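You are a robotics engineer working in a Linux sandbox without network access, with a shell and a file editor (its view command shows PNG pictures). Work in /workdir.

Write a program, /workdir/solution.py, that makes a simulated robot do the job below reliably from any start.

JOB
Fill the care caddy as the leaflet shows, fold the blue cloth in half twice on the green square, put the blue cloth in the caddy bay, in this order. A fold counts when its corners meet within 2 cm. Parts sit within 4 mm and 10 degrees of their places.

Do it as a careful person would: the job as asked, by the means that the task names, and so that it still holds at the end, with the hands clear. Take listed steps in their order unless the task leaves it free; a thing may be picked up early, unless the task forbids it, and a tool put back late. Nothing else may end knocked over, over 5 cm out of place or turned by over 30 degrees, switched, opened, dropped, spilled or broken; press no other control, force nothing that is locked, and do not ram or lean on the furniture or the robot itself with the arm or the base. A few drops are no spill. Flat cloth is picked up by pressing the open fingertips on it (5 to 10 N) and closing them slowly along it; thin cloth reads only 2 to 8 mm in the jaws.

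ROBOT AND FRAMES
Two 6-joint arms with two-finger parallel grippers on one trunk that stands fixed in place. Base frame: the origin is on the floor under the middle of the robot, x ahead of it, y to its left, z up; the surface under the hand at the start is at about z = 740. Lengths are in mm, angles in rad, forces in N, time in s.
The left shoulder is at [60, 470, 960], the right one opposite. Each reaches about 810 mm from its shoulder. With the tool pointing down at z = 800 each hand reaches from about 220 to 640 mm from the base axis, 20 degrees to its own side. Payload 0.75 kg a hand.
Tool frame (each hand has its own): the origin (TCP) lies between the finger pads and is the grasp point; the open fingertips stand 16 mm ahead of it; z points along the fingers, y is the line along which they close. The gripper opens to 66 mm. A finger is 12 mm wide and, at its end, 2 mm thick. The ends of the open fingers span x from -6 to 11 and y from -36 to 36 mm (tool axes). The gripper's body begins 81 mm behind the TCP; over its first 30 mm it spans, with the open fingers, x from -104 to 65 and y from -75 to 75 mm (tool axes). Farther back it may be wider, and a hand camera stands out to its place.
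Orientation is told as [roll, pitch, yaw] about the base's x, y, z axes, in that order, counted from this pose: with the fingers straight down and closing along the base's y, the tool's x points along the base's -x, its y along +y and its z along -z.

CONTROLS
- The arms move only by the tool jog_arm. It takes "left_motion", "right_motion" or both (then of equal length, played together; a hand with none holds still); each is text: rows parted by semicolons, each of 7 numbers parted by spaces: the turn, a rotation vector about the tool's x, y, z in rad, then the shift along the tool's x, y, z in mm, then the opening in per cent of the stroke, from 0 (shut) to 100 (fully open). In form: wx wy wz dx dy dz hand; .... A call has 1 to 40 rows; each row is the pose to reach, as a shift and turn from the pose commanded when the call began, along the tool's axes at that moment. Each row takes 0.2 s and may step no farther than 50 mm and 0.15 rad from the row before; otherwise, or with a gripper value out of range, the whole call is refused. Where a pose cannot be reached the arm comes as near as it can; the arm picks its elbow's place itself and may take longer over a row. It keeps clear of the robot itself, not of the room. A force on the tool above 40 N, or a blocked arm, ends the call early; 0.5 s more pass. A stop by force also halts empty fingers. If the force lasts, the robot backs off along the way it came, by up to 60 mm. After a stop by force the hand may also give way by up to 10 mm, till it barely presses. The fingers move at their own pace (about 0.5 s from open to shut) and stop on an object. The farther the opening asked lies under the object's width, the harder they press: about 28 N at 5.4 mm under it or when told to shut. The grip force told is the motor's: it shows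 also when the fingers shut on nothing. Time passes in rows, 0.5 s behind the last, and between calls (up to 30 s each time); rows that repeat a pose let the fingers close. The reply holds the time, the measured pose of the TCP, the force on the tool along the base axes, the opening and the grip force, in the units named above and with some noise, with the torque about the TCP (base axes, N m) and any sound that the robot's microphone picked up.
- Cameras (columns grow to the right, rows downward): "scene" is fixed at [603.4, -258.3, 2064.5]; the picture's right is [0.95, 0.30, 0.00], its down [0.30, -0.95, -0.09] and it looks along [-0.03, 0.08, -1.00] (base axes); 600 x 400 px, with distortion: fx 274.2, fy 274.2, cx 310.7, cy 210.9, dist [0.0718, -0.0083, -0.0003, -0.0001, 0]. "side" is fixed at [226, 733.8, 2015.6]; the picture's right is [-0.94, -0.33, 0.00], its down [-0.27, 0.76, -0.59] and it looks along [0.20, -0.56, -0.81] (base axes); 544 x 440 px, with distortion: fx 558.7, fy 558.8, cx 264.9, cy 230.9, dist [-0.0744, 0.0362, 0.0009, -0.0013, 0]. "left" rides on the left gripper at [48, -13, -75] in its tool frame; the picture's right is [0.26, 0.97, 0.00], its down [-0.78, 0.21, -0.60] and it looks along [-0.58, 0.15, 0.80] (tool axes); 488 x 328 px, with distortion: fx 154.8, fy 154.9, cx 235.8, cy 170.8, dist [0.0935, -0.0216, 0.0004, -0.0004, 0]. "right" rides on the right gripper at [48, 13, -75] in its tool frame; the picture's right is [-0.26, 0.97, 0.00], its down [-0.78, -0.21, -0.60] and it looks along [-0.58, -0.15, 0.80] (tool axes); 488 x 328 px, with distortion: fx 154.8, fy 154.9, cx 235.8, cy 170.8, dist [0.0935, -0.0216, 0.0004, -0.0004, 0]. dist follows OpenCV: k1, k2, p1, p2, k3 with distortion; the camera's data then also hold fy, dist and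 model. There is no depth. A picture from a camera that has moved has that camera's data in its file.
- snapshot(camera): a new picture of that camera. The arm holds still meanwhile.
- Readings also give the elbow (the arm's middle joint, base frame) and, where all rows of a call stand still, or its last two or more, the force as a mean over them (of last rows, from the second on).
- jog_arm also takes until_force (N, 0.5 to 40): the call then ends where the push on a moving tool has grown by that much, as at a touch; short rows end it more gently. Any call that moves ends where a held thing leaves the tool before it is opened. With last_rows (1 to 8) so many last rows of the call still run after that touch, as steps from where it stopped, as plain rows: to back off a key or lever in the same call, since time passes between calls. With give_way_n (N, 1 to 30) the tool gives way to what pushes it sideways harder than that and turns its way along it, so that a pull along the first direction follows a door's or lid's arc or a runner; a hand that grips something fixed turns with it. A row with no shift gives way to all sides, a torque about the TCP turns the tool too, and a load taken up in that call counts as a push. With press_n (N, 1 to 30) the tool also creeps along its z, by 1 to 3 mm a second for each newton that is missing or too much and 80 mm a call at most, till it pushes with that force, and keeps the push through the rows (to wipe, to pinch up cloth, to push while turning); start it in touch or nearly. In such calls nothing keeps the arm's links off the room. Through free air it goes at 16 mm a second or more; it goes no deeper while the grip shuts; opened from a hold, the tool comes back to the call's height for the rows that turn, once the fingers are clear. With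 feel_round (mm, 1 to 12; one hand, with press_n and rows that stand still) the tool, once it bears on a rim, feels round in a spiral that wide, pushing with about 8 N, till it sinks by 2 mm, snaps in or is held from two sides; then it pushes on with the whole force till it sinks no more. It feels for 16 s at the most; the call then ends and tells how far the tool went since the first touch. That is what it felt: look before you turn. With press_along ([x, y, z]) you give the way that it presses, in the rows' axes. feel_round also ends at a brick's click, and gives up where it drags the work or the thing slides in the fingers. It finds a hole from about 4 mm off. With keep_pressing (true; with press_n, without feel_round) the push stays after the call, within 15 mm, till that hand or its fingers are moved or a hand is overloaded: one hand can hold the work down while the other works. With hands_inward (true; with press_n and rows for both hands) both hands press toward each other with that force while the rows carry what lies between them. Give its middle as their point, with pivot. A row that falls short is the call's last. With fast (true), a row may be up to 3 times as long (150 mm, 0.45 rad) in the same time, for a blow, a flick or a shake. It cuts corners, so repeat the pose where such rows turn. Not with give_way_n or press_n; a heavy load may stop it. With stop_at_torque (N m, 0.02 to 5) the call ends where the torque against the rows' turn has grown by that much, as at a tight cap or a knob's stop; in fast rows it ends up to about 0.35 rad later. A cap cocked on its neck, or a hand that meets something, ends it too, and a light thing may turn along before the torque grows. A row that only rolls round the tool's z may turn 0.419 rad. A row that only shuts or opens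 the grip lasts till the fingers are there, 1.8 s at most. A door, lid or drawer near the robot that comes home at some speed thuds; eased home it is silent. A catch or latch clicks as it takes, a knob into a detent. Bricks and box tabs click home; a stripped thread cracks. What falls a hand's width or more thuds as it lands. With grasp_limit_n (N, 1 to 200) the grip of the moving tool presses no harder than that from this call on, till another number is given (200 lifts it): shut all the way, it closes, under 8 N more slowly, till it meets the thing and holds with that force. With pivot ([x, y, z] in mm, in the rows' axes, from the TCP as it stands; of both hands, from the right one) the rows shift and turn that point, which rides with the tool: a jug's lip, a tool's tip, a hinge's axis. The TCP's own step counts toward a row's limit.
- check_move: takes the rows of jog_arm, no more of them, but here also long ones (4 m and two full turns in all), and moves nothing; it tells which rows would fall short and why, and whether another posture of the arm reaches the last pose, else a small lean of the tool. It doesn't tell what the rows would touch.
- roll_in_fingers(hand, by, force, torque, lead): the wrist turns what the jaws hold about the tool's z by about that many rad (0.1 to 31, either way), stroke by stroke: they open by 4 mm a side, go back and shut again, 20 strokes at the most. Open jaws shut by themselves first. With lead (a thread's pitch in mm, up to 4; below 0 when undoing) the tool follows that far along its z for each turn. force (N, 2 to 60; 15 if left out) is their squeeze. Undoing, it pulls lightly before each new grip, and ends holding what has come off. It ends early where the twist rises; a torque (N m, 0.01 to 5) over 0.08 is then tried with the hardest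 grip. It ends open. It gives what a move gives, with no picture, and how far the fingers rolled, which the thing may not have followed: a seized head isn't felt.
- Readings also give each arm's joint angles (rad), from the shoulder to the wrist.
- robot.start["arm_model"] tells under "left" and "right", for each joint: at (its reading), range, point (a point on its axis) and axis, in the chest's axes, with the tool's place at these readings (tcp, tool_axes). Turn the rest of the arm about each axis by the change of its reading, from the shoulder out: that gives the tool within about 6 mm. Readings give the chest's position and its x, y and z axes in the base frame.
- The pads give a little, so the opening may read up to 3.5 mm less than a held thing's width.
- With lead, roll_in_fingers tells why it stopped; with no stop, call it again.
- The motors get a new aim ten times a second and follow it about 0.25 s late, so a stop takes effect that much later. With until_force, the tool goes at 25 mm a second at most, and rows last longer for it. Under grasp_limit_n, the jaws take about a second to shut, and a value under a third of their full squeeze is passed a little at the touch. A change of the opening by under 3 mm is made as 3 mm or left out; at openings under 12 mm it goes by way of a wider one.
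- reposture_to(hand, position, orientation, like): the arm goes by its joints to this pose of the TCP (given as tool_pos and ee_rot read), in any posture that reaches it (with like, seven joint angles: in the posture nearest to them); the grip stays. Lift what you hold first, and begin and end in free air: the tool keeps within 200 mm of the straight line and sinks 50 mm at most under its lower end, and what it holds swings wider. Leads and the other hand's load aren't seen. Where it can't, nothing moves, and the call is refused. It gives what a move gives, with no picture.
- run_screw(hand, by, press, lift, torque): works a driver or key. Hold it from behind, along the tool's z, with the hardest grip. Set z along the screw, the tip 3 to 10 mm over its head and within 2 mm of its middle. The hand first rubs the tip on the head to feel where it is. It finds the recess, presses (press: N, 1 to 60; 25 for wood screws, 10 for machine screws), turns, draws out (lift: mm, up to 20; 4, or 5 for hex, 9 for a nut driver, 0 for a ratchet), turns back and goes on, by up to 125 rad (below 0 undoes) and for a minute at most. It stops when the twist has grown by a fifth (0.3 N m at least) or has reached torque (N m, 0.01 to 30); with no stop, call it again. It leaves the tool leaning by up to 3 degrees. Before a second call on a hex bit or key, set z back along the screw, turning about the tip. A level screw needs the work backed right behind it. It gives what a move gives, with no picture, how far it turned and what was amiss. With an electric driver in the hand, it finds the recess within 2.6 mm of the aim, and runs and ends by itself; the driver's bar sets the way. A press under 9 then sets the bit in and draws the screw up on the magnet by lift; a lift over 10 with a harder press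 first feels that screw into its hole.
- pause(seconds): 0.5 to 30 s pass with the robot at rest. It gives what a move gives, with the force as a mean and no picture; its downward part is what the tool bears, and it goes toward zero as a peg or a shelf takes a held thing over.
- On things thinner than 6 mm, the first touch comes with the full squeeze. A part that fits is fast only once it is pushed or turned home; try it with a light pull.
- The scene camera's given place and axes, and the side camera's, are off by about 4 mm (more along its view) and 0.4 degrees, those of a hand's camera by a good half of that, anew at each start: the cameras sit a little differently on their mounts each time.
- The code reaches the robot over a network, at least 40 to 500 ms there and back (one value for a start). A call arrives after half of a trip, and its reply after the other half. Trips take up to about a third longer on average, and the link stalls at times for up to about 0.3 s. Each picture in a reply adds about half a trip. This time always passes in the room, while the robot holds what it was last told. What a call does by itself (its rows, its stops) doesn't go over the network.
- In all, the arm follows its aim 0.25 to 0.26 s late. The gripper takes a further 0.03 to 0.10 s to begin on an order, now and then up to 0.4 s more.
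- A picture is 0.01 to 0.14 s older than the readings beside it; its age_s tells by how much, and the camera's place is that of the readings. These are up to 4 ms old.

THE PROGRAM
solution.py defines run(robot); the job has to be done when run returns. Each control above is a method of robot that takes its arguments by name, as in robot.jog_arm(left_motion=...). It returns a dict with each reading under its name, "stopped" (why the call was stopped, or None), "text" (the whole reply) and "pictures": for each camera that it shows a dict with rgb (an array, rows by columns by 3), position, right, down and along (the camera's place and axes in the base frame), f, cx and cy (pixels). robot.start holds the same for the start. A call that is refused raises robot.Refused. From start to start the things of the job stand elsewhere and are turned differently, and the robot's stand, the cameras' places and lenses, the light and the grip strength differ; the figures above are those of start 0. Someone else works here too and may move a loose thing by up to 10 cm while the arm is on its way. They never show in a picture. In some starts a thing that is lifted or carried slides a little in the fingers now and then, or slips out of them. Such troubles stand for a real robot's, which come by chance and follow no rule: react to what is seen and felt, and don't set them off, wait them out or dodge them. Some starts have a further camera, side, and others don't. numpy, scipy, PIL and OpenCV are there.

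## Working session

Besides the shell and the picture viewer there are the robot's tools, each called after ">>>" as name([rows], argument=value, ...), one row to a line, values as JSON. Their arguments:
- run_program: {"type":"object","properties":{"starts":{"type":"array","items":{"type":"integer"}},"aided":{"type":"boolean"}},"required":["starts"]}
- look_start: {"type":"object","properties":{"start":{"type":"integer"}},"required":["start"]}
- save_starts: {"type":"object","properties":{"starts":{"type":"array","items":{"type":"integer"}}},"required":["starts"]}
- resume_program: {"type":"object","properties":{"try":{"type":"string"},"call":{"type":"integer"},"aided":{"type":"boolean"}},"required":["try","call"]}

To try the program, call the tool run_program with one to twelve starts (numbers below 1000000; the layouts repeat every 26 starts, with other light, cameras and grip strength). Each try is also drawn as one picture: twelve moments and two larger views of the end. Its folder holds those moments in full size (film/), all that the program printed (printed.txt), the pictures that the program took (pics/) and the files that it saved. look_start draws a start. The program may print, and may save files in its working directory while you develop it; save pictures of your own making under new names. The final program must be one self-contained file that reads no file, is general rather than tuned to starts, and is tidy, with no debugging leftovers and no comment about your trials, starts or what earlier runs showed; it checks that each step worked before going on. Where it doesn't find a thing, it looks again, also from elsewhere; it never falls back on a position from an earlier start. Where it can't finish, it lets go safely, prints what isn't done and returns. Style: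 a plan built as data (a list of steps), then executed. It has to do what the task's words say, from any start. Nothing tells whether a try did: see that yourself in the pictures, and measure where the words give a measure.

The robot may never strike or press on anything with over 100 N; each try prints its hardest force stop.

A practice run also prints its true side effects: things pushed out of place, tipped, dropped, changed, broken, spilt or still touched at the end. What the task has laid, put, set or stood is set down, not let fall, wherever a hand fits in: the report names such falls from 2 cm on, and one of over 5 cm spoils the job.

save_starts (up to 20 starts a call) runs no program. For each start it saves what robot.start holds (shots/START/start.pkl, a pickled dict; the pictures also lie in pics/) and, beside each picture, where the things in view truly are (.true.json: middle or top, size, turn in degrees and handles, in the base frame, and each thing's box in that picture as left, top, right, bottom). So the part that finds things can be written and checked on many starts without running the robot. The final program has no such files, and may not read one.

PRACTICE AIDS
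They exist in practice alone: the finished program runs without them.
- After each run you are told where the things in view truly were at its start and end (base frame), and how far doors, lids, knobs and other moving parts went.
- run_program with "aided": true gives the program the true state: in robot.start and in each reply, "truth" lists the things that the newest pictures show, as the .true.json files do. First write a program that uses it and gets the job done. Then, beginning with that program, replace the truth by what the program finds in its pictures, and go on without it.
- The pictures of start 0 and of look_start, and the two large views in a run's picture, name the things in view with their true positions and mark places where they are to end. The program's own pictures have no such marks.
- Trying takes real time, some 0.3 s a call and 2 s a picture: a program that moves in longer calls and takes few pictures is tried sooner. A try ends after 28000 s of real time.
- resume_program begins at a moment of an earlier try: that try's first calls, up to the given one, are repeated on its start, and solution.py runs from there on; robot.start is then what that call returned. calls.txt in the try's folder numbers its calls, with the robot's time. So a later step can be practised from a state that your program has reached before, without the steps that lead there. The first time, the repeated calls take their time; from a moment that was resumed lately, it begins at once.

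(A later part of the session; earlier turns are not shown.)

View /tmp/a.png

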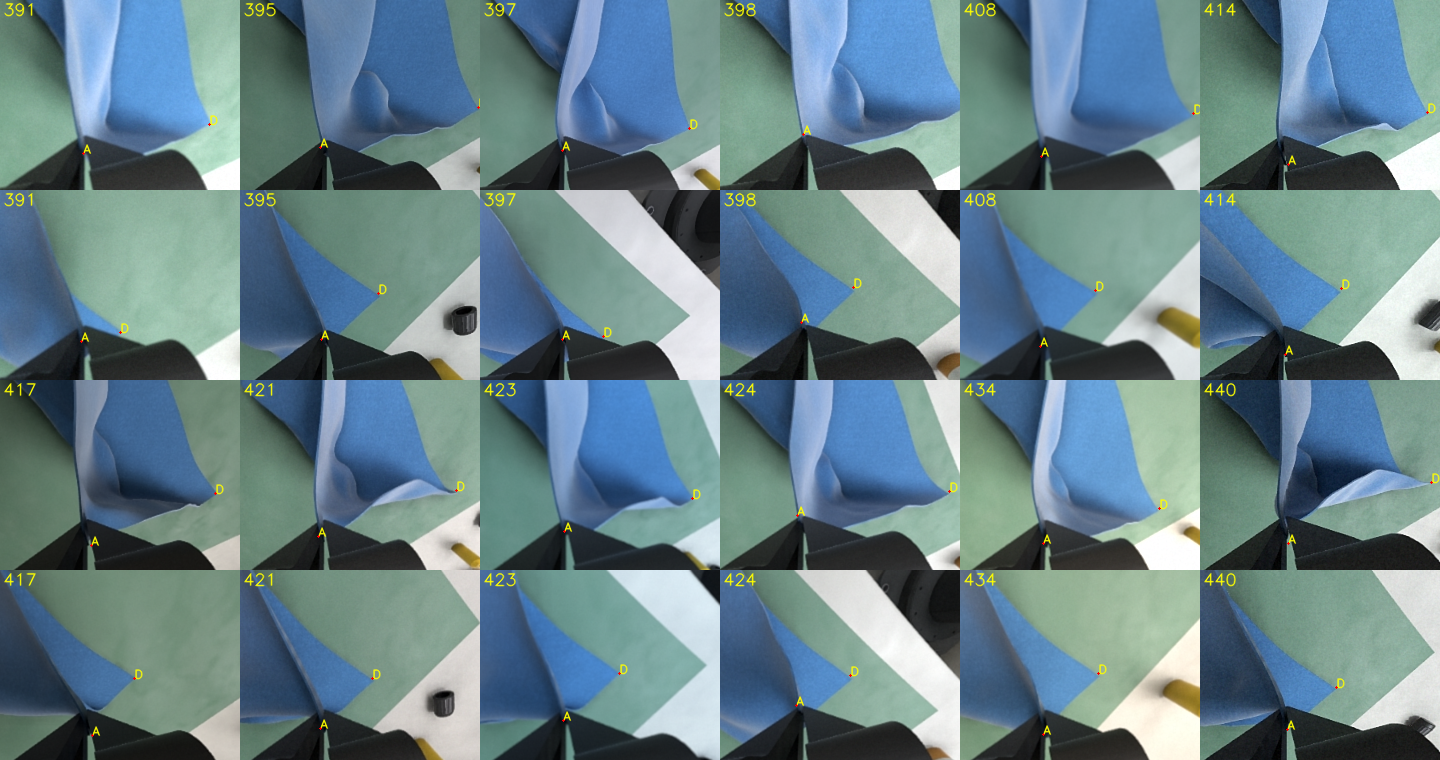

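```bash
cd /workdir && ls && wc -l src/* && cat src/75_cloth_moves.py src/80_folding.py src/90_plan.py
```

```text
__pycache__
build.py
dev
env.sh
exp
lib.py
model16.pkl
model2.pkl
mont.py
old
pics
runs
shots
sim
solution.py
src
start0
summ.py
t.py
t1.log
v
    25 src/00_head.py
    97 src/10_geometry.py
   231 src/20_arm.py
    70 src/25_gripper.py
   195 src/30_picture.py
   262 src/40_calibration.py
   191 src/50_parts.py
   111 src/55_bench.py
   139 src/60_handling.py
   176 src/65_filling.py
   206 src/70_cloth_sight.py
   136 src/75_cloth_moves.py
   262 src/80_folding.py
    83 src/90_plan.py
  2184 total
# ---------------------------------------------------------------- taking hold of the cloth
# A stance is x, y, z of the fingertips, the bearing of the line on which they close, and by how much
# the tool's back leans towards that bearing (degrees).

TIP = np.array([2.0, 0.0, FINGERTIP])
PINCH_FORCE, SLIDE_FORCE = 7, 5


def stance_pose(stance, flipped):
    x, y, z, closing, lean = stance
    axes = turn(level(closing + 90) * np.radians(lean)) @ tool_pose((0, 0, 0), closing + 90, 0, 180 * flipped)[:3, :3]
    return pose([x, y, z] - axes @ TIP, axes)


def way_through(stances, flipped):
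    """The tool's poses, from 0 to 1, on straight lines from stance to stance."""
    stances = np.array(stances)
    marks = np.cumsum([0] + [max(norm(step[:3]), 1.5 * norm(step[3:]), 1) for step in np.diff(stances, axis=0)])
    return lambda share: stance_pose([np.interp(share * marks[-1], marks, column) for column in stances.T], flipped)


def better_flip(arm, stances):
    """Which way round the hand goes through these stances with more room in its joints."""
    def room(flipped):
        tools = list(map(way_through(stances, flipped), np.linspace(0, 1, 41)))
        joints = np.array([arm.joints_for(tool) for tool in tools])
        return min(*map(arm.slack, tools), 30) - np.abs(joints[:, 5]).max() - 1000 * (np.abs(np.diff(joints, axis=0)).max() > 1.2)
    return max((False, True), key=room)


def downward(tool):
    return list(-tool[2, :3].round(4))


def hover(bench, arm, tool, opening, height=50.0):
    """Bring the hand over a pose, high enough on its way to clear the cloth."""
    bench.use(arm)
    arm.opening = opening
    travel(arm, shifted(tool, height * UP), bench.blocks() + [Block(bench.square, (SQUARE_HALF, SQUARE_HALF, 36))])


def bear_down(arm, tool, force, **options):
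    """From just above, set the open fingertips on the cloth and press."""
    arm.line(tool, 90)
    arm.settle(tool, TIP, (2.5, 0.45), 3)
    arm.set_opening(arm.opening, max(8, round((apply(tool, TIP)[2] - TABLE) / 2)), press_n=force, **options)


def release(arm):
    arm.set_opening(30)
    arm.line(shifted(arm.tool, -60 * arm.tool[:3, 2]), 80)


@dataclass
class Stroke:
    """How a corner is pinched and carried; its stances are told in the frame of the place that it goes to."""
    closing: float                # the direction from the outer finger to the inner one
    fingers: tuple                # how far inside the corner they are set down
    tilt: float                   # lowers the outer finger, so that it meets the table
    stances: list
    looks: tuple = ()             # the stances at which that place is sighted anew
    speed: float = 110.0
    aside: float = 0.0            # how far beside the corner's diagonal it is pinched, so that it always curls the same way
    thickness: float = 0.8        # the least opening that shows a catch

    def placed(self, corner, frame):
        """Its stances in the base frame, beginning with the one in which the corner is pinched."""
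        inward = frame[:3, :3] @ level(self.closing)
        stances = [np.r_[on_table(corner + self.fingers[1] * inward, 3), bearing(inward), -self.tilt]]
        for *point, closing, lean in self.stances:
            closing = wound_near(bearing(frame[:3, :3] @ level(closing)), stances[-1][3])
            stances.append(np.r_[apply(frame, point), closing, lean])
        return stances

    def pinch_pose(self, corner, closing, flipped):
        middle = on_table(corner + np.mean(self.fingers) * level(closing), 8 + self.tilt)
        return stance_pose(np.r_[middle, closing, -self.tilt], flipped)


def carry_corner(bench, stroke, corner, frame, track=None, sight=None):
    """Pinch a corner and carry it through a stroke. False if the pinch caught nothing.

    The inner finger pins the cloth while the outer one sweeps the corner up against it. sight(picture) tells the
    corner's place from close by, and track(picture) the frame of the place it goes to, which slides a little.
    """
    arm, stances = bench.right, stroke.placed(corner, frame)
    flipped, closing, opening = better_flip(arm, stances), stances[0][3], stroke.fingers[1] - stroke.fingers[0]
    beside = stroke.aside * frame[:3, :3] @ level(stroke.closing + 90)
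    hover(bench, arm, stroke.pinch_pose(corner + beside, closing, flipped), opening)
    if sight:
        corner = sight(arm.look())
    bear_down(arm, stroke.pinch_pose(corner + beside, closing, flipped), PINCH_FORCE)
    shares, pressed = np.arange(1, 11) / 10, arm.command
    arm.jog([arm.backward(shifted(pressed, level(closing) * 0.575 * opening * min(share + 0.1, 1))) for share in shares],
            opening * (1 - shares), press_n=PINCH_FORCE)
    caught = arm.width > stroke.thickness
    print("   pinch width", arm.width)
    leg, stops = [np.r_[apply(arm.tool, TIP), stances[0][3:]]], [0, *stroke.looks, len(stroke.stances)]
    for first, last in zip(stops, stops[1:]) if caught else ():
        if first:
            stances = stroke.placed(corner, track(arm.look()))
        leg = [leg[-1], *stances[min(first + 1, last):last + 1]]
        way = way_through(leg, flipped)
        if first < last and not arm.free_move(lambda share: arm.joints_for(way(share)), stroke.speed):
            break
        if last == len(stroke.stances):
            arm.settle(way(1), TIP, (2, 3), 2)
    release(arm)
    return caught


def slide_poses(arm, start, end, twist, height, blocks):
    """The most upright poses in which two level fingertips press at start and, turned by twist, at end."""
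    for lean, swing in itertools.product(range(0, 55, 3), (0, -20, 20, -40, 40, -65, 65, -90, 90)):
        heading = arm.heading_to((start + end) / 2) + swing
        tools = [tool_pose(on_table(point, height), heading + share * twist, lean) @ pose(-TIP)
                 for point, share in ((start, -0.5), (end, 0.5))]
        if all(arm.slack(shifted(tool, -10 * UP)) > 3 and clearance(apply(tool, hand_points(60)), blocks) > 8 for tool in tools):
            return lean, tools
    return None


def slide(bench, arm, first, last):
    """Press the open fingertips on the cloth at one pose and push it along to another."""
    hover(bench, arm, first, 60)
    bear_down(arm, first, SLIDE_FORCE, press_along=downward(first))
    arm.line(at_height(last, arm.tool[2, 3]), 60, press_n=SLIDE_FORCE, press_along=downward(last))
    arm.lift(arm.tool[2, 3] + 50, 100)


def slide_upright(bench, start, end, closing, twist):
    stances = [np.r_[on_table(start, 9), closing, 0], np.r_[on_table(end, 9), closing + twist, 0]]
    flipped = better_flip(bench.right, stances)
    slide(bench, bench.right, *(stance_pose(stance, flipped) for stance in stances))


# ---------------------------------------------------------------- folding the cloth and stowing it

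# The left far corner is drawn across the cloth, which turns the right one over too; then it is lifted
# again to let the flap fall smooth, and laid on the left near corner.
FIRST_FOLD = Stroke(135, (-10, 34), 2, [(137, 171, 50, 155, 0), (-30, 168, 84, 165, 0), (-8, 102, 122, 190, 0),
                                        (-4, 20, 24, 220, 0), (118, 130, 162, 210, 0), (35, 42, 80, 220, 0),
                                        (17, 29, 42, 222, 8), (14, 20, 14, 225, 25)], (5, 6, 7, 8), 151, aside=7)
SECOND_FOLD = Stroke(135, (-16, 44), 4, [(210, 60, 90, 145, 0), (130, 110, 100, 165, 0), (50, 100, 80, 195, 0),
                                         (35, 50, 60, 215, 0), (22, 22, 22, 225, 15)], (4, 5), thickness=2.15)
AIMS = np.array([(5, 5), (2, 1)])  # where the upper corners should lie on the lower ones; the second fold draws them out a little
CLOSE_ENOUGH = 17.5               # the gap up to which they are left as they are
MEETING = 20.0                    # the gap up to which a fold counts


def overview(bench, arm, *targets, height=TRAVEL + 75):
    return [picture for target in targets
            for picture in bench.view(arm, on_table(target), 5, height=height, sight=(0.2, 0, -1), gazes=(8,))]


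def peek(bench, frame):
    """A close picture of a corner, taken from outside along its diagonal."""
    inward = unit(frame[:3, 0] + frame[:3, 1])
    for distance in (70, 55, 40, 25, 10):
        tool = tool_pose(on_table(frame[:3, 3] - distance * inward, 28 + FINGERTIP), bearing(inward), 0, 10)
        if clearance(apply(tool, HAND_POINTS), ROBOT_BLOCKS) > -10:
            break
    with contextlib.suppress(Trouble):
        hover(bench, bench.right, tool, STROKE, 0)
    return bench.right.look()


def folding_place(bench):
    """The place on the green square where the right arm reaches all corners of the open cloth."""
    x, y = bench.square[:2, 3]
    x = max(x - 142, 475)
    return on_table([x, min(y + 130, bench.right.shoulder[1] - 3 * (x - 475))])


def see_open_cloth(bench):
    """Find the open cloth, looking first where it was last; tells how well its least clear corner shows."""
    def look_at(spot):
        return open_cloth(overview(bench, bench.right, *on_table(spot) + [(-60, 0, 0), (10, 0, 0)], height=TRAVEL + 150), grid)

    x, y = bench.square[:2, 3]
    grid = table_grid((x - 420, x + 340), (y - 340, y + 680), 4.0, TABLE)
    spots = [(x - 50, y + 350), folding_place(bench), (x, y - 120), (x + 90, y + 100)]
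    for spot in [bench.cloth.middle, *spots] if bench.cloth else spots:
        cloth, share = look_at(spot)
        if cloth and norm(cloth.middle - on_table(spot)) > 50:
            cloth, share = look_at(cloth.middle)
        if cloth:
            bench.cloth = cloth
            NOTE(bench, "open %.2f" % share)
            return share
    raise Trouble("the open cloth is not to be seen")


def spread_on_square(bench):
    """Slide the open cloth to its place on the green square."""
    goal = folding_place(bench)
    for _ in range(6):
        see_open_cloth(bench)
        middle, yaw = bench.cloth.middle, bearing(np.sum(bench.cloth.upper - bench.cloth.lower, 0))
        way = goal - middle
        in_reach = norm((bench.cloth.upper[LEFT] - bench.right.shoulder)[:2]) < 592
        if abs(way[0]) < 12 and abs(way[1]) < 25 and abs(yaw) < 6 and in_reach:
            return
        lead = yaw + 90 * round((bearing(way if norm(way) > 12 else level(-90)) - yaw) / 90)
        slide_upright(bench, middle + 100 * level(lead), goal + 100 * level(lead - yaw), lead + 90, -yaw)
        bench.cloth = Cloth(bench.cloth.lower + way, bench.cloth.upper + way)
    raise Trouble("the cloth does not slide to its place on the green square")


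def carry_on(bench, stroke, side, sight=None):
    """Carry an upper corner onto its lower one, following that as it slides, but not where it is drawn along."""
    cloth, sightings = bench.cloth, []

    def track(picture):
        frame = cloth.frame(side)
        tip = outermost(picture, frame)
        if tip is not None:
            cloth.lower[1 - side] += 0.7 * frame[:3, 1] * ((tip - frame[:3, 3]) @ frame[:3, 1])
            cloth.lower[side] = tip
            sightings.append(tip)
            cloth.doubts = np.roll([3.0, 7.0], side)
        NOTE(bench, "track %d" % (tip is not None), side, frame)
        drawn = max((sightings[0] - sightings[-1]) @ frame[:3, 0] - 2, 0) if sightings else 0
        return cloth.frame(side) @ pose([min(1.2 * drawn, 18), -min(0.5 * drawn, 7), 0])

    cloth.doubts = (9.0, 9.0)
    return carry_corner(bench, stroke, cloth.upper[side], cloth.frame(side), track, sight)


def see_strip(bench, handled=None):
    """Find the four corners of the cloth that is folded once; tells whether its crease is straight."""
    cloth, choices = bench.cloth, {}
    middle = apply(cloth.frame(RIGHT), [CLOTH / 4, CLOTH / 2, 0])
    depths, centre = crease_of(cloth_points(overview(bench, bench.right, middle), middle, 220, 8), cloth.frame(RIGHT))
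    for side in (LEFT, RIGHT):
        picture = peek(bench, cloth.frame(side))
        choices[side] = corner_choices(picture, cloth.frame(side), 12 if side == handled else 30)
    bench.cloth = folded_strip(cloth, (choices[LEFT], choices[RIGHT]), depths, centre)
    bench.cloth.tip = outermost(picture, bench.cloth.frame(RIGHT))
    NOTE(bench, "strip", depths)
    return depths.min() > 105 and depths.max() < 170


def misfit(cloth, side):
    """How far an upper corner is from where it should lie, towards the crease and towards the other side."""
    return cloth.gap(side) - AIMS[side]


def correction(cloth, side):
    """The stroke that takes an upper corner beyond its place, as it springs back, and then onto it."""
    miss = misfit(cloth, side)
    end = AIMS[side] + 19 + np.clip(0.35 * miss, -7, 4 * (side == RIGHT))
    beyond = end - np.clip(0.7 * miss, 0, 12) * (miss[0] > 0)
    height = 55 if miss[0] > 14 else 22
    stances = [(*(end + 0.7 * miss + 4), height, 45, 0), (*beyond, 0.5 * height + 7, 45, -12), (*end, 14, 45, -25)]
    return Stroke(45, (-10, 34), 2 if min(cloth.gap(side)) < -15 else 0.7, stances, (1, 2, 3) if miss[0] > 0 else ())


def even_up(bench):
    """Move the upper corners until they lie on the lower ones; tells whether they then meet."""
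    for _ in range(4):
        keep_on_square(bench)
        left, right = map(bench.cloth.gap, (LEFT, RIGHT))
        misses = norm(left), norm(right) - 2.5 * (min(right) > 0)
        side = int(np.argmax(misses))
        if misses[side] < CLOSE_ENOUGH:
            break
        print("  R fix", "AB"[side], np.round(correction(bench.cloth, side).stances[1][:3]))
        carry_on(bench, correction(bench.cloth, side), side)
        bench.cloth.skew += 3.5 if side == LEFT else -4.5
        see_strip(bench, side)
    return max(norm(bench.cloth.gap(LEFT)), norm(bench.cloth.gap(RIGHT))) < MEETING


def keep_on_square(bench):
    """Slide the strip back if it has come too near to the square's near or left edge."""
    cloth = bench.cloth
    corners = np.vstack([cloth.lower, cloth.upper]) - bench.square[:3, 3]
    over = np.array([-SQUARE_HALF - corners[:, 0].min(), corners[:, 1].max() - SQUARE_HALF, 0])
    if over[:2].max() > 0:
        start, shift = apply(cloth.frame(RIGHT), [80, CLOTH / 2, 0]), np.maximum(over + 25, 0) * [1, -1, 0]
        slide_upright(bench, start, start + shift, bearing(cloth.frame(RIGHT)[:3, 1]), 0)
        cloth.lower, cloth.doubts = cloth.lower + shift, (8.0, 8.0)
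        print("  R slid", shift)
        see_strip(bench)


def fold_once(bench):
    """Fold the far half of the cloth onto the near half."""
    def far_corner(picture):
        guess = pose(bench.cloth.upper[LEFT], bench.cloth.frame(LEFT)[:3, :3] * [-1, 1, 1])
        seen, share = fit_corner(guess, [picture], 70, 4)
        print("   far corner %.2f" % share, (seen - guess)[:3, 3])
        tip = seen[:3, 3] if share > 0.4 else outermost(picture, guess)
        if tip is None:
            raise Trouble("the cloth's corner is not where it was")
        return tip

    for _ in range(3):
        spread_on_square(bench)
        if carry_on(bench, FIRST_FOLD, LEFT, far_corner):
            break
    else:
        raise Trouble("the fingers do not catch the cloth's corner")
    straight = see_strip(bench)
    CHECKPOINT(bench, "one")
    if not even_up(bench):
        print("the corners of the first fold do not meet")


def see_stack(bench, around, diagonal):
    bench.stack = Stack.of(cloth_points(overview(bench, bench.right, around), around, 220, 8), diagonal)
    print("   stack", bench.stack.frame[:2, 3], "%.0f" % bearing(bench.stack.frame[:3, 0]), bench.stack.sides, "%.2f" % bench.stack.fullness)
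    NOTE(bench, "stack")


def fold_again(bench):
    """Fold the left half of the strip onto the right half."""
    def track(picture):
        tip = None if cloth.tip is None else outermost(picture, pose(cloth.tip, place[:3, :3]))
        if tip is not None:
            place[:2, 3] += (tip - cloth.tip)[:2]
            cloth.tip = tip
        NOTE(bench, "place %d" % (tip is not None), place)
        return place

    for _ in range(3):
        cloth = bench.cloth
        ends = (cloth.lower + cloth.upper) / 2
        along = flat(ends[LEFT] - ends[RIGHT])
        place = pose(on_table(ends[RIGHT]), np.c_[along, np.cross(along, UP), UP])
        if carry_corner(bench, SECOND_FOLD, ends[LEFT], place, track):
            break
        see_strip(bench)
    see_stack(bench, apply(place, [70, 70, 0]), bearing(along) - 45)
    if not bench.stack.tidy:
        raise Trouble("the second fold did not come out square")


def bay_frame(bench):
    """The middle of the bay, at the table's height; its x is the diagonal along which the cloth comes in."""
    return flat_pose(*apply(bench.caddy, BAY_CENTRE)[:2], np.radians(bearing(bench.caddy[:3, 0]) + 45))


def drag_stroke(bench):
    """The stroke that draws the stack by its folded corner over the bay's wall, as far in as the arm reaches."""
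    arm, stack, bay = bench.right, bench.stack, bay_frame(bench)
    back = bearing(bay[:3, 0]) + 180

    def lean_for(point):
        leans = range(12, 41, 2)
        return next((lean for lean in leans if arm.slack(stance_pose([*apply(bay, point), back, lean], False)) > 3), None)

    end = next(reach for reach in range(55, -200, -5) if lean_for((reach, 0, 20)))
    start, closing = apply(inverse(bay), stack.folded_corner), bearing(-stack.frame[:3, 0]) - back + 180
    points = [(-250, -46, 45), (-190, -21, 53), (min(end - 45, -40), 0, 53), (end - 20, 0, 41), (end, 0, 20)]
    leans = np.maximum.accumulate([lean_for(point) or 40 for point in points])
    lifted = (*(start + 20 * level(closing) + 45 * UP), closing, 0)
    return Stroke(closing, (-15, 47), 6, [lifted] + [(*point, 180, lean) for point, lean in zip(points, leans)], speed=90)


def stow(bench):
    """Draw the folded cloth into the bay and slide it on until none of it shows beyond the rim."""
    arm, bay = bench.right, bay_frame(bench)
    middle, diagonal = bay[:3, 3], bearing(bay[:3, 0])
    for _ in range(3):
        if carry_corner(bench, drag_stroke(bench), bench.stack.folded_corner, bay):
            break
        see_stack(bench, bench.stack.frame[:3, 3], bearing(bench.stack.frame[:3, 0]))
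    CHECKPOINT(bench, "dragged")
    for _ in range(6):
        pictures = overview(bench, arm, middle, apply(bay, [-90, 0, 0]))
        stack = Stack.of(cloth_points(pictures, middle, 260, 14), diagonal)
        way, twist = middle - stack.frame[:3, 3], diagonal - bearing(stack.frame[:3, 0])
        outline = apply(inverse(bench.caddy), cloth_points(pictures, middle, 260, DECK - TABLE)) - BAY_CENTRE
        print("   stack", way, "%.0f" % twist, stack.sides, np.sort(np.abs(outline[:, :2]).max(1))[[-1, -5, -20]])
        NOTE(bench, "stack")
        if np.sum(np.abs(outline[:, :2]).max(1) > BAY_HALF) < 5 and norm(way) < 22:
            return
        lead = min(10 + norm(way) / 2, 40)
        ways = {arm: slide_poses(arm, apply(stack.frame, [lead, 0, 0]), apply(bay, [lead, 0, 0]), twist, 30, bench.blocks())
                for arm in bench.arms}
        if not any(ways.values()):
            break
        arm = min(filter(ways.get, ways), key=lambda option: ways[option][0] + 15 * (option is not arm))
        print("   shove", arm.name, ways[arm][0], way, twist)
        slide(bench, arm, *ways[arm][1])
    raise Trouble("the cloth does not lie within the bay")


def NOTE(*args):
    pass


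def CHECKPOINT(*args):
    pass


# ---------------------------------------------------------------- the plan

def uncover(bench):
    """Slide the cloth off what it may hide, once nothing stands on it or in its way."""
    for _ in range(8):
        see_open_cloth(bench)
        cloth = bench.cloth
        room = [Block(flat_pose(*(cloth.middle + share * (folding_place(bench) - cloth.middle))[:2],
                                (1 - share) * np.radians(bearing(cloth.frame(LEFT)[:3, 0]))), (CLOTH / 2, CLOTH / 2, 200))
                for share in np.linspace(0, 1, 5)]
        hindrances = [part for part in bench.loose() if part.pose is not None and clearance(part.middle(), room) < part.radius + 12]
        if not hindrances:
            return spread_on_square(bench)
        move = next(filter(None, (move_aside(bench, part, room) for part in hindrances)), None)
        if move is None:
            break
        try:
            make_move(bench, move)
        except Trouble as trouble:
            print(f"looking again, since {trouble}")
            bench.survey(move.part)
    raise Trouble("the cloth cannot be cleared")


def bring_home(bench, name):
    """Bring one part to its place in the caddy."""
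    part = bench.parts[name]
    for _ in range(9):
        try:
            if part.pose is None:
                bench.survey(part)
                REPORT(bench)
            if part.pose is None and bench.cloth is None:
                uncover(bench)
                continue
            if part.pose is None:
                raise Trouble(f"the {name} is not to be seen")
            move = next_move(bench, part)
            print("  move", move.part.name, move.arm.name, "cost %.0f" % move.cost, move.goal[:3, 3], "tilt %.0f" % np.degrees(np.arccos(min(1, -move.place[2, 2]))))
            make_move(bench, move)
            if part.home:
                return
        except Trouble as trouble:
            print(f"looking again, since {trouble}")
            part.pose = None
    raise Trouble(f"the {name} could not be brought to its place")


PLAN = [
    ("find the caddy and the green square", Bench.calibrate, ()),
    ("put the grease tub in its pocket", bring_home, ("tub",)),
    ("press the lid on the tub", bring_home, ("lid",)),
    ("put the oil bottle in its pocket", bring_home, ("bottle",)),
    ("press the cap on the bottle", bring_home, ("cap",)),
    ("put the red brush in the red ring", bring_home, ("red",)),
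    ("put the yellow brush in the yellow ring", bring_home, ("yellow",)),
    ("put the purple brush in the purple ring", bring_home, ("purple",)),
    ("fold the cloth in half on the green square", fold_once, ()),
    ("fold the cloth in half again", fold_again, ()),
    ("put the cloth in the bay", stow, ()),
]


def withdraw(bench):
    """Open the hands and take them clear."""
    for arm in bench.arms:
        if arm.opening < 30:
            arm.set_opening(STROKE, 2)
        if arm is bench.busy:
            park(arm)


def run(robot):
    bench = Bench(robot)
    for index, (words, step, arguments) in enumerate(PLAN):
        try:
            step(bench, *arguments)
        except (Trouble, robot.Refused) as trouble:
            print(f"Stopped, since {trouble}. Not done:", "; ".join(words for words, _, _ in PLAN[index:]))
            break
        print("done:", words)
        CHECKPOINT(bench, words)
    withdraw(bench)
```

```bash
cd /workdir && cat src/55_bench.py src/60_handling.py src/65_filling.py
```

```text
# ---------------------------------------------------------------- what is known about the bench

SEATS = {"lid": ("tub", 40.0), "cap": ("bottle", 70.0)}      # what they go on, and the height of their foot on it
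LEAST_SCORE = {"cap": 0.68, "tub": 0.33, "bottle": 0.36}     # the agreement from which a part counts as found


class Bench:
    """The arms and the things on the table, as last seen."""

    def __init__(self, robot):
        self.robot = robot
        self.left, self.right = self.arms = Arm(robot, "left"), Arm(robot, "right")
        self.parts = make_parts()
        self.caddy = self.square = self.leaflet = self.cloth = self.stack = self.busy = None

    def calibrate(self):
        calibration = calibrate(self.robot, self.left, self.right)
        self.caddy, self.square = calibration.caddy, calibration.square
        self.leaflet = leaflet_block(self.caddy)

    def use(self, arm):
        """Give the table to this arm."""
        if self.busy not in (None, arm):
            park(self.busy)
        self.busy = arm

    def goal(self, part):
        """The pose in which the leaflet shows the part."""
        if part.name in SEATS:
            seat, height = SEATS[part.name]
            return pose(apply(self.parts[seat].pose, height * UP))
        return self.caddy @ pose([*HOLES[part.name][:2], FLOOR - DECK])

    def sight_caddy(self, picture):
        """The caddy's pose as this picture shows it; what is in the caddy is kept in step with it."""
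        seen, share = fit(caddy_edges, self.caddy, [picture], (3, 3, 2, 0.3, 0.3, 0.7), (5, 3.5, 2.5, 1.5))
        print("   caddy %.2f" % share, (seen - self.caddy)[:3, 3], np.degrees(turn_vector(seen @ inverse(self.caddy))))
        if share < 0.25:
            return self.caddy
        change = flat_pose(*seen[:2, 3], np.radians(bearing(seen[:3, 0])), DECK) @ inverse(self.caddy)
        self.caddy = change @ self.caddy
        for part in self.parts.values():
            part.pose = change @ part.pose if part.home else part.pose
        return seen

    def loose(self):
        return [part for part in self.parts.values() if not part.home]

    def fixtures(self):
        return ROBOT_BLOCKS + [self.leaflet, Block(self.caddy @ pose(-10 * UP), (*CADDY_HALF, 10))]

    def blocks(self, *without):
        return self.fixtures() + [block for part in self.parts.values()
                                  if part.pose is not None and part not in without for block in part.blocks()]

    def grid(self):
        """Where loose parts are looked for."""
        x, y = self.caddy[:2, 3]
        return table_grid((x - 252, x + 130), (y - 560, y + 190), 3, TABLE)

    def view(self, arm, target, opening=STROKE, **options):
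        """A picture of the target, if this arm can get one."""
        tool = best_view(arm, target, self.fixtures(), **options)
        if tool is None:
            return []
        self.use(arm)
        rise(arm)
        arm.opening = opening
        arm.swing(tool)
        return [arm.look()]

    def find(self, part, pictures):
        """The part's pose on the table, if these pictures show it where nothing else is."""
        others = [block for other in self.parts.values() if other is not part and other.home for block in other.blocks()]
        for score, frame in search(part, pictures, self.grid()):
            if score > LEAST_SCORE.get(part.name, 0.5) and clearance(part.middle(frame), self.fixtures() + others) > 0:
                return frame
        return None

    def survey(self, wanted):
        """Find the loose parts anew; look on from elsewhere while the wanted one does not show."""
        rounds = (((-150, -340), (-150, -220), (-150, -100), (-150, 10), (-150, 110)),
                  ((-60, -430), (-70, -280), (-80, -140), (-190, -40), (-190, 70)))
        pictures = []
        for part in self.loose():
            part.pose = None
        for spots, height, lean in zip(rounds, (TRAVEL + 85, TRAVEL + 20), (0.3, 0.1)):
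            for x, y in spots:
                spot = apply(self.caddy, [x, y, TABLE - DECK])
                pictures += self.view(self.right if spot[1] < -30 else self.left, spot,
                                      height=height, sight=(lean, 0, -1), gazes=(8,))
            for part in self.loose():
                part.pose = self.find(part, pictures)
            if wanted.pose is not None:
                break
        for part in self.loose():
            if part.pose is not None and not part.upright:
                self.orient(part, pictures)

    def orient(self, part, pictures):
        """Make sure which end of a lying part is which, from views along its axis if need be."""
        for arm, end in itertools.product(sorted(self.arms, key=lambda arm: arm.sign * part.pose[1, 3]), (-1, 1)):
            if abs(right_way_round(part, part.pose, pictures)) > 0.6:
                break
            sight = end * part.pose[:3, 2] * (1.1 if part.name == "cap" else 0.3) - UP
            pictures = pictures + self.view(arm, part.middle(), height=TRAVEL - 20, sight=sight, gazes=(5, 20, 35))
            part.pose, _ = fit(part.edges, part.pose, pictures[-1:], resting_spread(part.pose, 3), (4, 2.5, 1.5))
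        if right_way_round(part, part.pose, pictures) < 0:
            part.pose = end_for_end(part, part.pose)


# ---------------------------------------------------------------- choosing how to hold a part

TILTS = [sign * tilt for tilt in (0, 10, 20, 30, 40, 50, 57, 65, 75, 90, 105, 120) for sign in (1, -1)][1:]
PICK_GAPS, RELEASE_GAP = (6.5, 14.0), 4.5         # between each opened finger and a part
EASY = 75.0                       # the cost up to which no better way is looked for


def hand_points(opening):
    return np.vstack([HAND_POINTS, finger_points(opening)])


def held_at(part, frame):
    """The point of the tool that goes on the part's axis: near the fingertips for what is low."""
    return np.array([2.5, 0, 12.0 if part.middle(frame)[2] < TABLE + 21 else 0.0])


def holds(arm, part, frame, point, blocks, tilts=TILTS, gaps=(RELEASE_GAP,)):
    """For each tilt against its axis, the best way to hold the part at this pose: cost, tool pose and opening."""
    best, hands = {}, {opening: hand_points(opening) for opening in np.minimum(2 * (part.radius + np.array(gaps)), STROKE)}
    blocks = [block for block in blocks if block.distance(frame[:3, 3]) < 300]
    down = bearing(frame[:3, :3].T @ -UP)
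    for tilt in tilts:
        for heading in range(0, 360, 12) if frame[2, 2] > 0.8 else [down + 180 * (tilt < 0)]:
            tool = frame @ tool_pose(UP * part.grip, heading, tilt) @ pose(-point)
            if tool[2, 2] > -0.2 or arm.slack(tool) < 0 or arm.slack(shifted(tool, 90 * UP)) < -6:
                continue
            body = apply(tool, HAND_POINTS)
            if body[:, 2].min() < TABLE + 10 or clearance(body, part.blocks(frame)) < 3:
                continue
            joints = np.abs(arm.joints_for(tool))
            strain = np.degrees(np.arccos(min(-tool[2, 2], 1))) / 3 + 100 / (arm.slack(tool) + 8) + 3 * joints[3] + 2 * joints[5]
            strain += 8 * part.mishaps.count((arm, tilt))
            if part.name in RING_COLOURS:        # seen from nearly along its axis, a brush's bristles hide its handle
                eye = apply(inverse(frame) @ tool, arm.mount[:3, 3]) - UP * part.grip
                strain += 2 * max(24 - np.degrees(np.arccos(unit(eye)[2])), 0)
            for opening, points in hands.items():
                points = apply(tool, points)
                room = clearance(points, blocks)
                if room > 4 and points[:, 2].min() > TABLE - 1:
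                    way = strain + 100 / room + 60 / (opening - 2 * part.radius + 3), tool, opening
                    best[tilt] = min(best.get(tilt, way), way, key=lambda option: option[0])
    return best


@dataclass
class Move:
    """A way for one arm to take a part to a pose."""
    cost: float
    arm: Arm
    part: Part
    goal: np.ndarray
    pick: np.ndarray
    place: np.ndarray
    opening: float
    tilt: float


def cheapest(moves):
    return min(filter(None, moves), key=lambda move: move.cost, default=None)


def joined(arm, part, goal, picks, places):
    return cheapest(Move(cost + places[tilt][0], arm, part, goal, pick, places[tilt][1], opening, tilt)
                    for tilt, (cost, pick, opening) in picks.items() if tilt in places)


def moves_to(arms, part, goals, blocks):
    """The best move of the part to each of these poses that one of the arms can take it to."""
    point = held_at(part, part.pose)
    picks = {arm: holds(arm, part, part.pose, point, blocks, gaps=PICK_GAPS) for arm in arms}
    for goal in goals if any(picks.values()) else ():
        move = cheapest(joined(arm, part, goal, picks[arm], holds(arm, part, goal, point, blocks, list(picks[arm])))
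                        for arm in arms if picks[arm])
        if move:
            yield move


def resting_poses(bench, part, blocks, near_y):
    """Poses of the part on the free table before the caddy, those with most room and near that y first."""
    spots = apply(bench.caddy, table_grid((-210, -134), (-420, 141), 15, TABLE - DECK).reshape(-1, 3))
    room = np.min([block.distance(spots + 30 * UP) for block in blocks], 0)
    chosen = []
    for k in np.argsort(0.3 * np.abs(spots[:, 1] - near_y) + 0.1 * spots[:, 0] - np.minimum(room, 90)):
        if room[k] > part.radius + 18 and len(chosen) < 8 and all(norm(spots[k] - spot) > 40 for spot in chosen):
            chosen.append(spots[k])
            lying = [] if part.upright else [lying_pose(part, heading) for heading in range(0, 360, 45)]
            for frame in [np.eye(4)] + lying:
                frame = shifted(frame, spots[k] - apply(frame, UP * part.height / 2) * [1, 1, 0])
                if clearance(apply(frame, np.linspace(0, part.height, 6)[:, None] * UP), blocks) > part.radius + 10:
                    yield frame


def way_home(bench, part, blocks):
    """The move that takes the part home, or to where the left arm can take it home from."""
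    left, goal, places = bench.left, bench.goal(part), {}
    best = next(moves_to([left], part, [goal], blocks), None)
    if best and best.cost < EASY:
        return best
    for count, move in enumerate(moves_to(bench.arms, part, resting_poses(bench, part, blocks, 10), blocks)):
        point = held_at(part, move.goal)
        if point[2] not in places:
            places[point[2]] = holds(left, part, goal, point, blocks)
        picks = holds(left, part, move.goal, point, blocks, list(places[point[2]]), gaps=PICK_GAPS)
        onward = joined(left, part, goal, picks, places[point[2]])
        if onward:
            move.cost = 25 + (move.cost + onward.cost) / 2
            best = cheapest([best, move])
        if best and best.cost < EASY + count / 2:
            break
    return best


def move_aside(bench, part, keep_off):
    """A move of the part to a free place outside these blocks."""
    blocks = bench.blocks(part)
    for near_y in (bench.caddy[1, 3] + 90, part.pose[1, 3]):
        move = next(moves_to(bench.arms, part, resting_poses(bench, part, blocks + keep_off, near_y), blocks), None)
        if move:
            return move
    return None


def next_move(bench, part):
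    """The next move on the part's way home; that may be to set aside a part that is in the hand's way."""
    others = sorted((other for other in bench.loose() if other is not part and other.pose is not None),
                    key=lambda other: norm(other.middle() - part.middle()))
    for count in range(min(len(others), 3) + 1):
        for hindrances in itertools.combinations(others, count):
            move = way_home(bench, part, bench.blocks(part, *hindrances))
            if move and not hindrances:
                return move
            for other in hindrances if move else ():
                aside = move_aside(bench, other, [Block(pose(part.middle(frame)), (85, 200), round=True)
                                                  for frame in (part.pose, move.goal)])
                if aside:
                    return aside
    raise Trouble(f"there is no way to take hold of the {part.name}")


# ---------------------------------------------------------------- moving parts

def travel(arm, tool, blocks, load=np.zeros((0, 3)), speed=200):
    """Go to a pose: straight up, across at the least height that is clear of the blocks, and straight down."""
    points, start = np.vstack([hand_points(max(arm.opening, arm.width)), load]), arm.tool
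    for height in np.arange(max(min(start[2, 3], TRAVEL), tool[2, 3]), TRAVEL + 160, 12):
        way = arm.arc(at_height(start, max(height, start[2, 3])), at_height(tool, height))
        swept = np.array([apply(arm.true_pose(way(s)), points) for s in np.linspace(0, 1, 25)])
        if swept[..., 2].min() > TABLE + 25 and clearance(swept, blocks) > 24:
            break
    else:
        height = max(start[2, 3], tool[2, 3], TRAVEL + 40)
    arrived = height < start[2, 3] + 2 or arm.lift(height, 0.6 * speed)
    arrived = arrived and arm.swing(at_height(tool, height), speed)
    if not (arrived and (height < tool[2, 3] + 2 or arm.lift(tool[2, 3], 0.6 * speed))):
        raise Trouble(f"the {arm.name} arm was stopped: {arm.reply['stopped'] or 'out of reach'}")


def refit(part, frame, picture, spread, axes=np.eye(3)):
    """The part's pose near this one in a close picture, and how well the picture agrees with it."""
    best, best_score = frame, 0.0
    for reaches in ((8, 5, 3, 2, 1.5), (22, 15, 10, 7, 5, 3, 2, 1.5)):
        seen, _ = fit(part.edges, frame, [picture], spread, reaches, axes)
        score = agreement(part, seen, [picture])
        if best_score < 0.4 and score > best_score + 0.1:
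            best, best_score = seen, score
    print("   refit %s %.2f" % (part.name, best_score))
    return best, best_score


def pick(bench, move):
    """Take the part as planned, after a look from above and one between the fingers; returns its pose in the tool."""
    arm, part, tool = move.arm, move.part, move.pick
    bench.use(arm)
    top = TABLE + (part.height if part.upright else 2 * part.radius)
    rise_by = max(top + 30 - apply(tool, FINGERTIP * UP)[2], 60)
    eye = (apply(tool, arm.mount[:3, 3]) - part.middle()) * [1, 1, 0]
    back = unit(eye) * max(-0.5 * rise_by * unit(eye) @ tool[:3, 2], 55 - norm(eye), 0) * (top > TABLE + 60)
    arm.opening = move.opening
    travel(arm, shifted(tool, rise_by * UP + back), bench.blocks())
    for spread in (7.0, 2.5):
        picture = arm.look()
        seen, score = refit(part, part.pose, picture, resting_spread(part.pose, spread))
        if score < 0.4 or norm(part.middle(seen) - part.middle()) > 2 * spread:
            raise Trouble(f"the {part.name} is not where it was")
        if not part.upright and right_way_round(part, seen, [picture]) < -0.4:
            raise Trouble(f"the {part.name} lies the other way round")
        tool, part.pose = carried(tool, part.pose, seen, part.grip * UP), seen
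        if spread > 5:
            if norm(back) > 8:
                arm.swing(shifted(tool, rise_by * UP), 100)
            arm.line(shifted(tool, 10 * UP), 80)
    arm.settle(tool, FINGERTIP * UP, (2.0, 2.0), tries=3)
    arm.lower(shifted(tool, UP), FINGERTIP * UP, (1.0, 2.0), step=5)
    held = inverse(arm.tool) @ part.pose
    print("   before closing", (arm.tool - tool)[:3, 3])
    arm.set_opening(0)
    print("   width", arm.width)
    if not holding(arm, part):
        arm.set_opening(move.opening)
        raise Trouble(f"the fingers did not close on the {part.name}")
    axis = held[:3, 2] * [1, 0, 1]
    return carried(held, held, pose(part.middle(held) * [1, 0, 1] - part.grip * unit(axis),
                                    np.c_[np.zeros((3, 2)), unit(axis)]))


def holding(arm, part):
    return arm.opening == 0 and 2 * part.radius - 6 < arm.width < 2 * part.radius + 3


def in_hand(part, held, picture):
    """The held part's pose in the tool as the picture shows it, even if it has slid or turned between the fingers."""
    axes, expected = picture.tool[:3, :3], picture.tool @ held
    seen, score = refit(part, expected, picture, (1.5, 0.3, 0.7, 0.5, 3, 0.5), axes)
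    for slide in (0, 5, 10) if score < 0.55 else ():
        other, better = refit(part, shifted(expected, -slide * UP), picture, (4, 0.3, 5, 0.5, 12, 0.5), axes)
        if better > score + 0.12:
            seen, score = other, better - 0.11
    print("   in hand", (inverse(picture.tool) @ seen - held)[:3, 3], np.degrees(turn_vector(inverse(picture.tool) @ seen @ inverse(held))))
    return inverse(picture.tool) @ seen if score > 0.3 else held


def carry(bench, arm, part, held, tool):
    """Take the held part through the air to this pose of the tool."""
    load = apply(held, np.vstack([part.radius * circle(8) + height * UP for height in np.linspace(0, part.height, 5)]))
    travel(arm, tool, bench.blocks(part), load, 160)
    arm.settle(tool, held[:3, 3], (2.5, 2.0), tries=2)
    if not holding(arm, part):
        raise Trouble(f"the {part.name} slipped out of the fingers")


def let_go(arm, part):
    arm.snapped = False
    arm.line(arm.tool, 50)
    arm.set_opening(2 * (part.radius + RELEASE_GAP), 2)
    arm.lift(arm.tool[2, 3] + 35, 70)


def set_down(bench, arm, part, held, tool, goal):
    """Set the held part down on the table, holding it much as at that pose of the tool."""
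    carry(bench, arm, part, held, shifted(carried(tool, tool @ held, goal), 16 * UP))
    held = in_hand(part, held, arm.look())
    arm.lower(shifted(carried(tool, tool @ held, goal), -12 * UP), held[:3, 3], (3.0, 2.0))
    let_go(arm, part)
    part.pose, score = refit(part, goal, arm.look(), resting_spread(goal, 5))
    DEBUG(bench, arm, part, None, goal)
    if score < 0.4:
        raise Trouble(f"the {part.name} is not where it was set down")


def insert(bench, move, held):
    """Lower the held part into its pocket, or press it on until it snaps; try anew where it meets the rim."""
    arm, part, pushed = move.arm, move.part, move.part.name in SEATS
    depth = bench.parts[SEATS[part.name][0]].height - SEATS[part.name][1] if pushed else DECK - FLOOR
    carry(bench, arm, part, held, shifted(carried(move.place, move.place @ held, move.goal), (depth + 14) * UP))
    for attempt in range(7):
        picture = arm.look()
        held = in_hand(part, held, picture)
        goal = bench.sight_caddy(picture) @ inverse(bench.caddy) @ bench.goal(part)
        tool, foot, allowed = carried(move.place, move.place @ held, goal), held[:3, 3], (0.6, 2.0)

        def short():
            return (arm.tool @ held - goal)[2, 3]

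        arm.lower(shifted(tool, (depth + 5) * UP), foot, allowed)
        print("   settled", arm.settle(tool, foot, allowed, tries=4), (arm.tool @ held - goal)[:3, 3])
        arm.lower(shifted(tool, -12 * UP), foot, allowed)
        print("   lowered", (arm.tool @ held - goal)[:3, 3], arm.force)
        if attempt >= 4 and short() > 0.65 * depth:
            arm.set_opening(0, 2, press_n=5, feel_round=4, press_along=list(-arm.tool[2, :3].round(4)))
            print("FELT", (arm.tool @ held - goal)[:3, 3], arm.force)
        if pushed and (short() < 0.65 * depth or attempt >= 2):
            arm.lower(shifted(tool, -12 * UP), foot, allowed, push=17 + 2 * attempt)
            print("   pushed", (arm.tool @ held - goal)[:3, 3], arm.force)
        if not holding(arm, part):
            raise Trouble(f"the {part.name} slipped out of the fingers")
        if arm.snapped or (short() < depth / 2 and (not pushed or attempt >= 3)):
            break
        print("RETRY", part.name, (arm.tool @ held - goal)[:3, 3])
        DEBUG(bench, arm, part, held, goal)
        arm.lift(tool[2, 3] + depth + 16, 60)
    else:
        raise Trouble(f"the {part.name} does not go into its place")
    let_go(arm, part)
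    part.pose, part.home = bench.goal(part), True
    seen, score = refit(part, part.pose, arm.look(), (2, 2, 2, 2, 2, 0))
    print("   seen", (seen - goal)[:3, 3], np.degrees(np.arccos(min(seen[2, 2], 1))))
    DEBUG(bench, arm, part, None, goal)


def make_move(bench, move):
    """Carry out a move; if it fails with the part still in hand, put that back where it was."""
    arm, part = move.arm, move.part
    part.mishaps.append((arm, move.tilt))
    held = pick(bench, move)
    origin, tool = part.pose, arm.tool
    try:
        if norm(move.goal - bench.goal(part)) < 1:
            insert(bench, move, held)
        else:
            set_down(bench, arm, part, held, move.place, move.goal)
    except Trouble:
        if holding(arm, part):
            set_down(bench, arm, part, held, tool, origin)
        raise
    part.mishaps.pop()


def DEBUG(*args):
    pass


def REPORT(*args):
    pass
```

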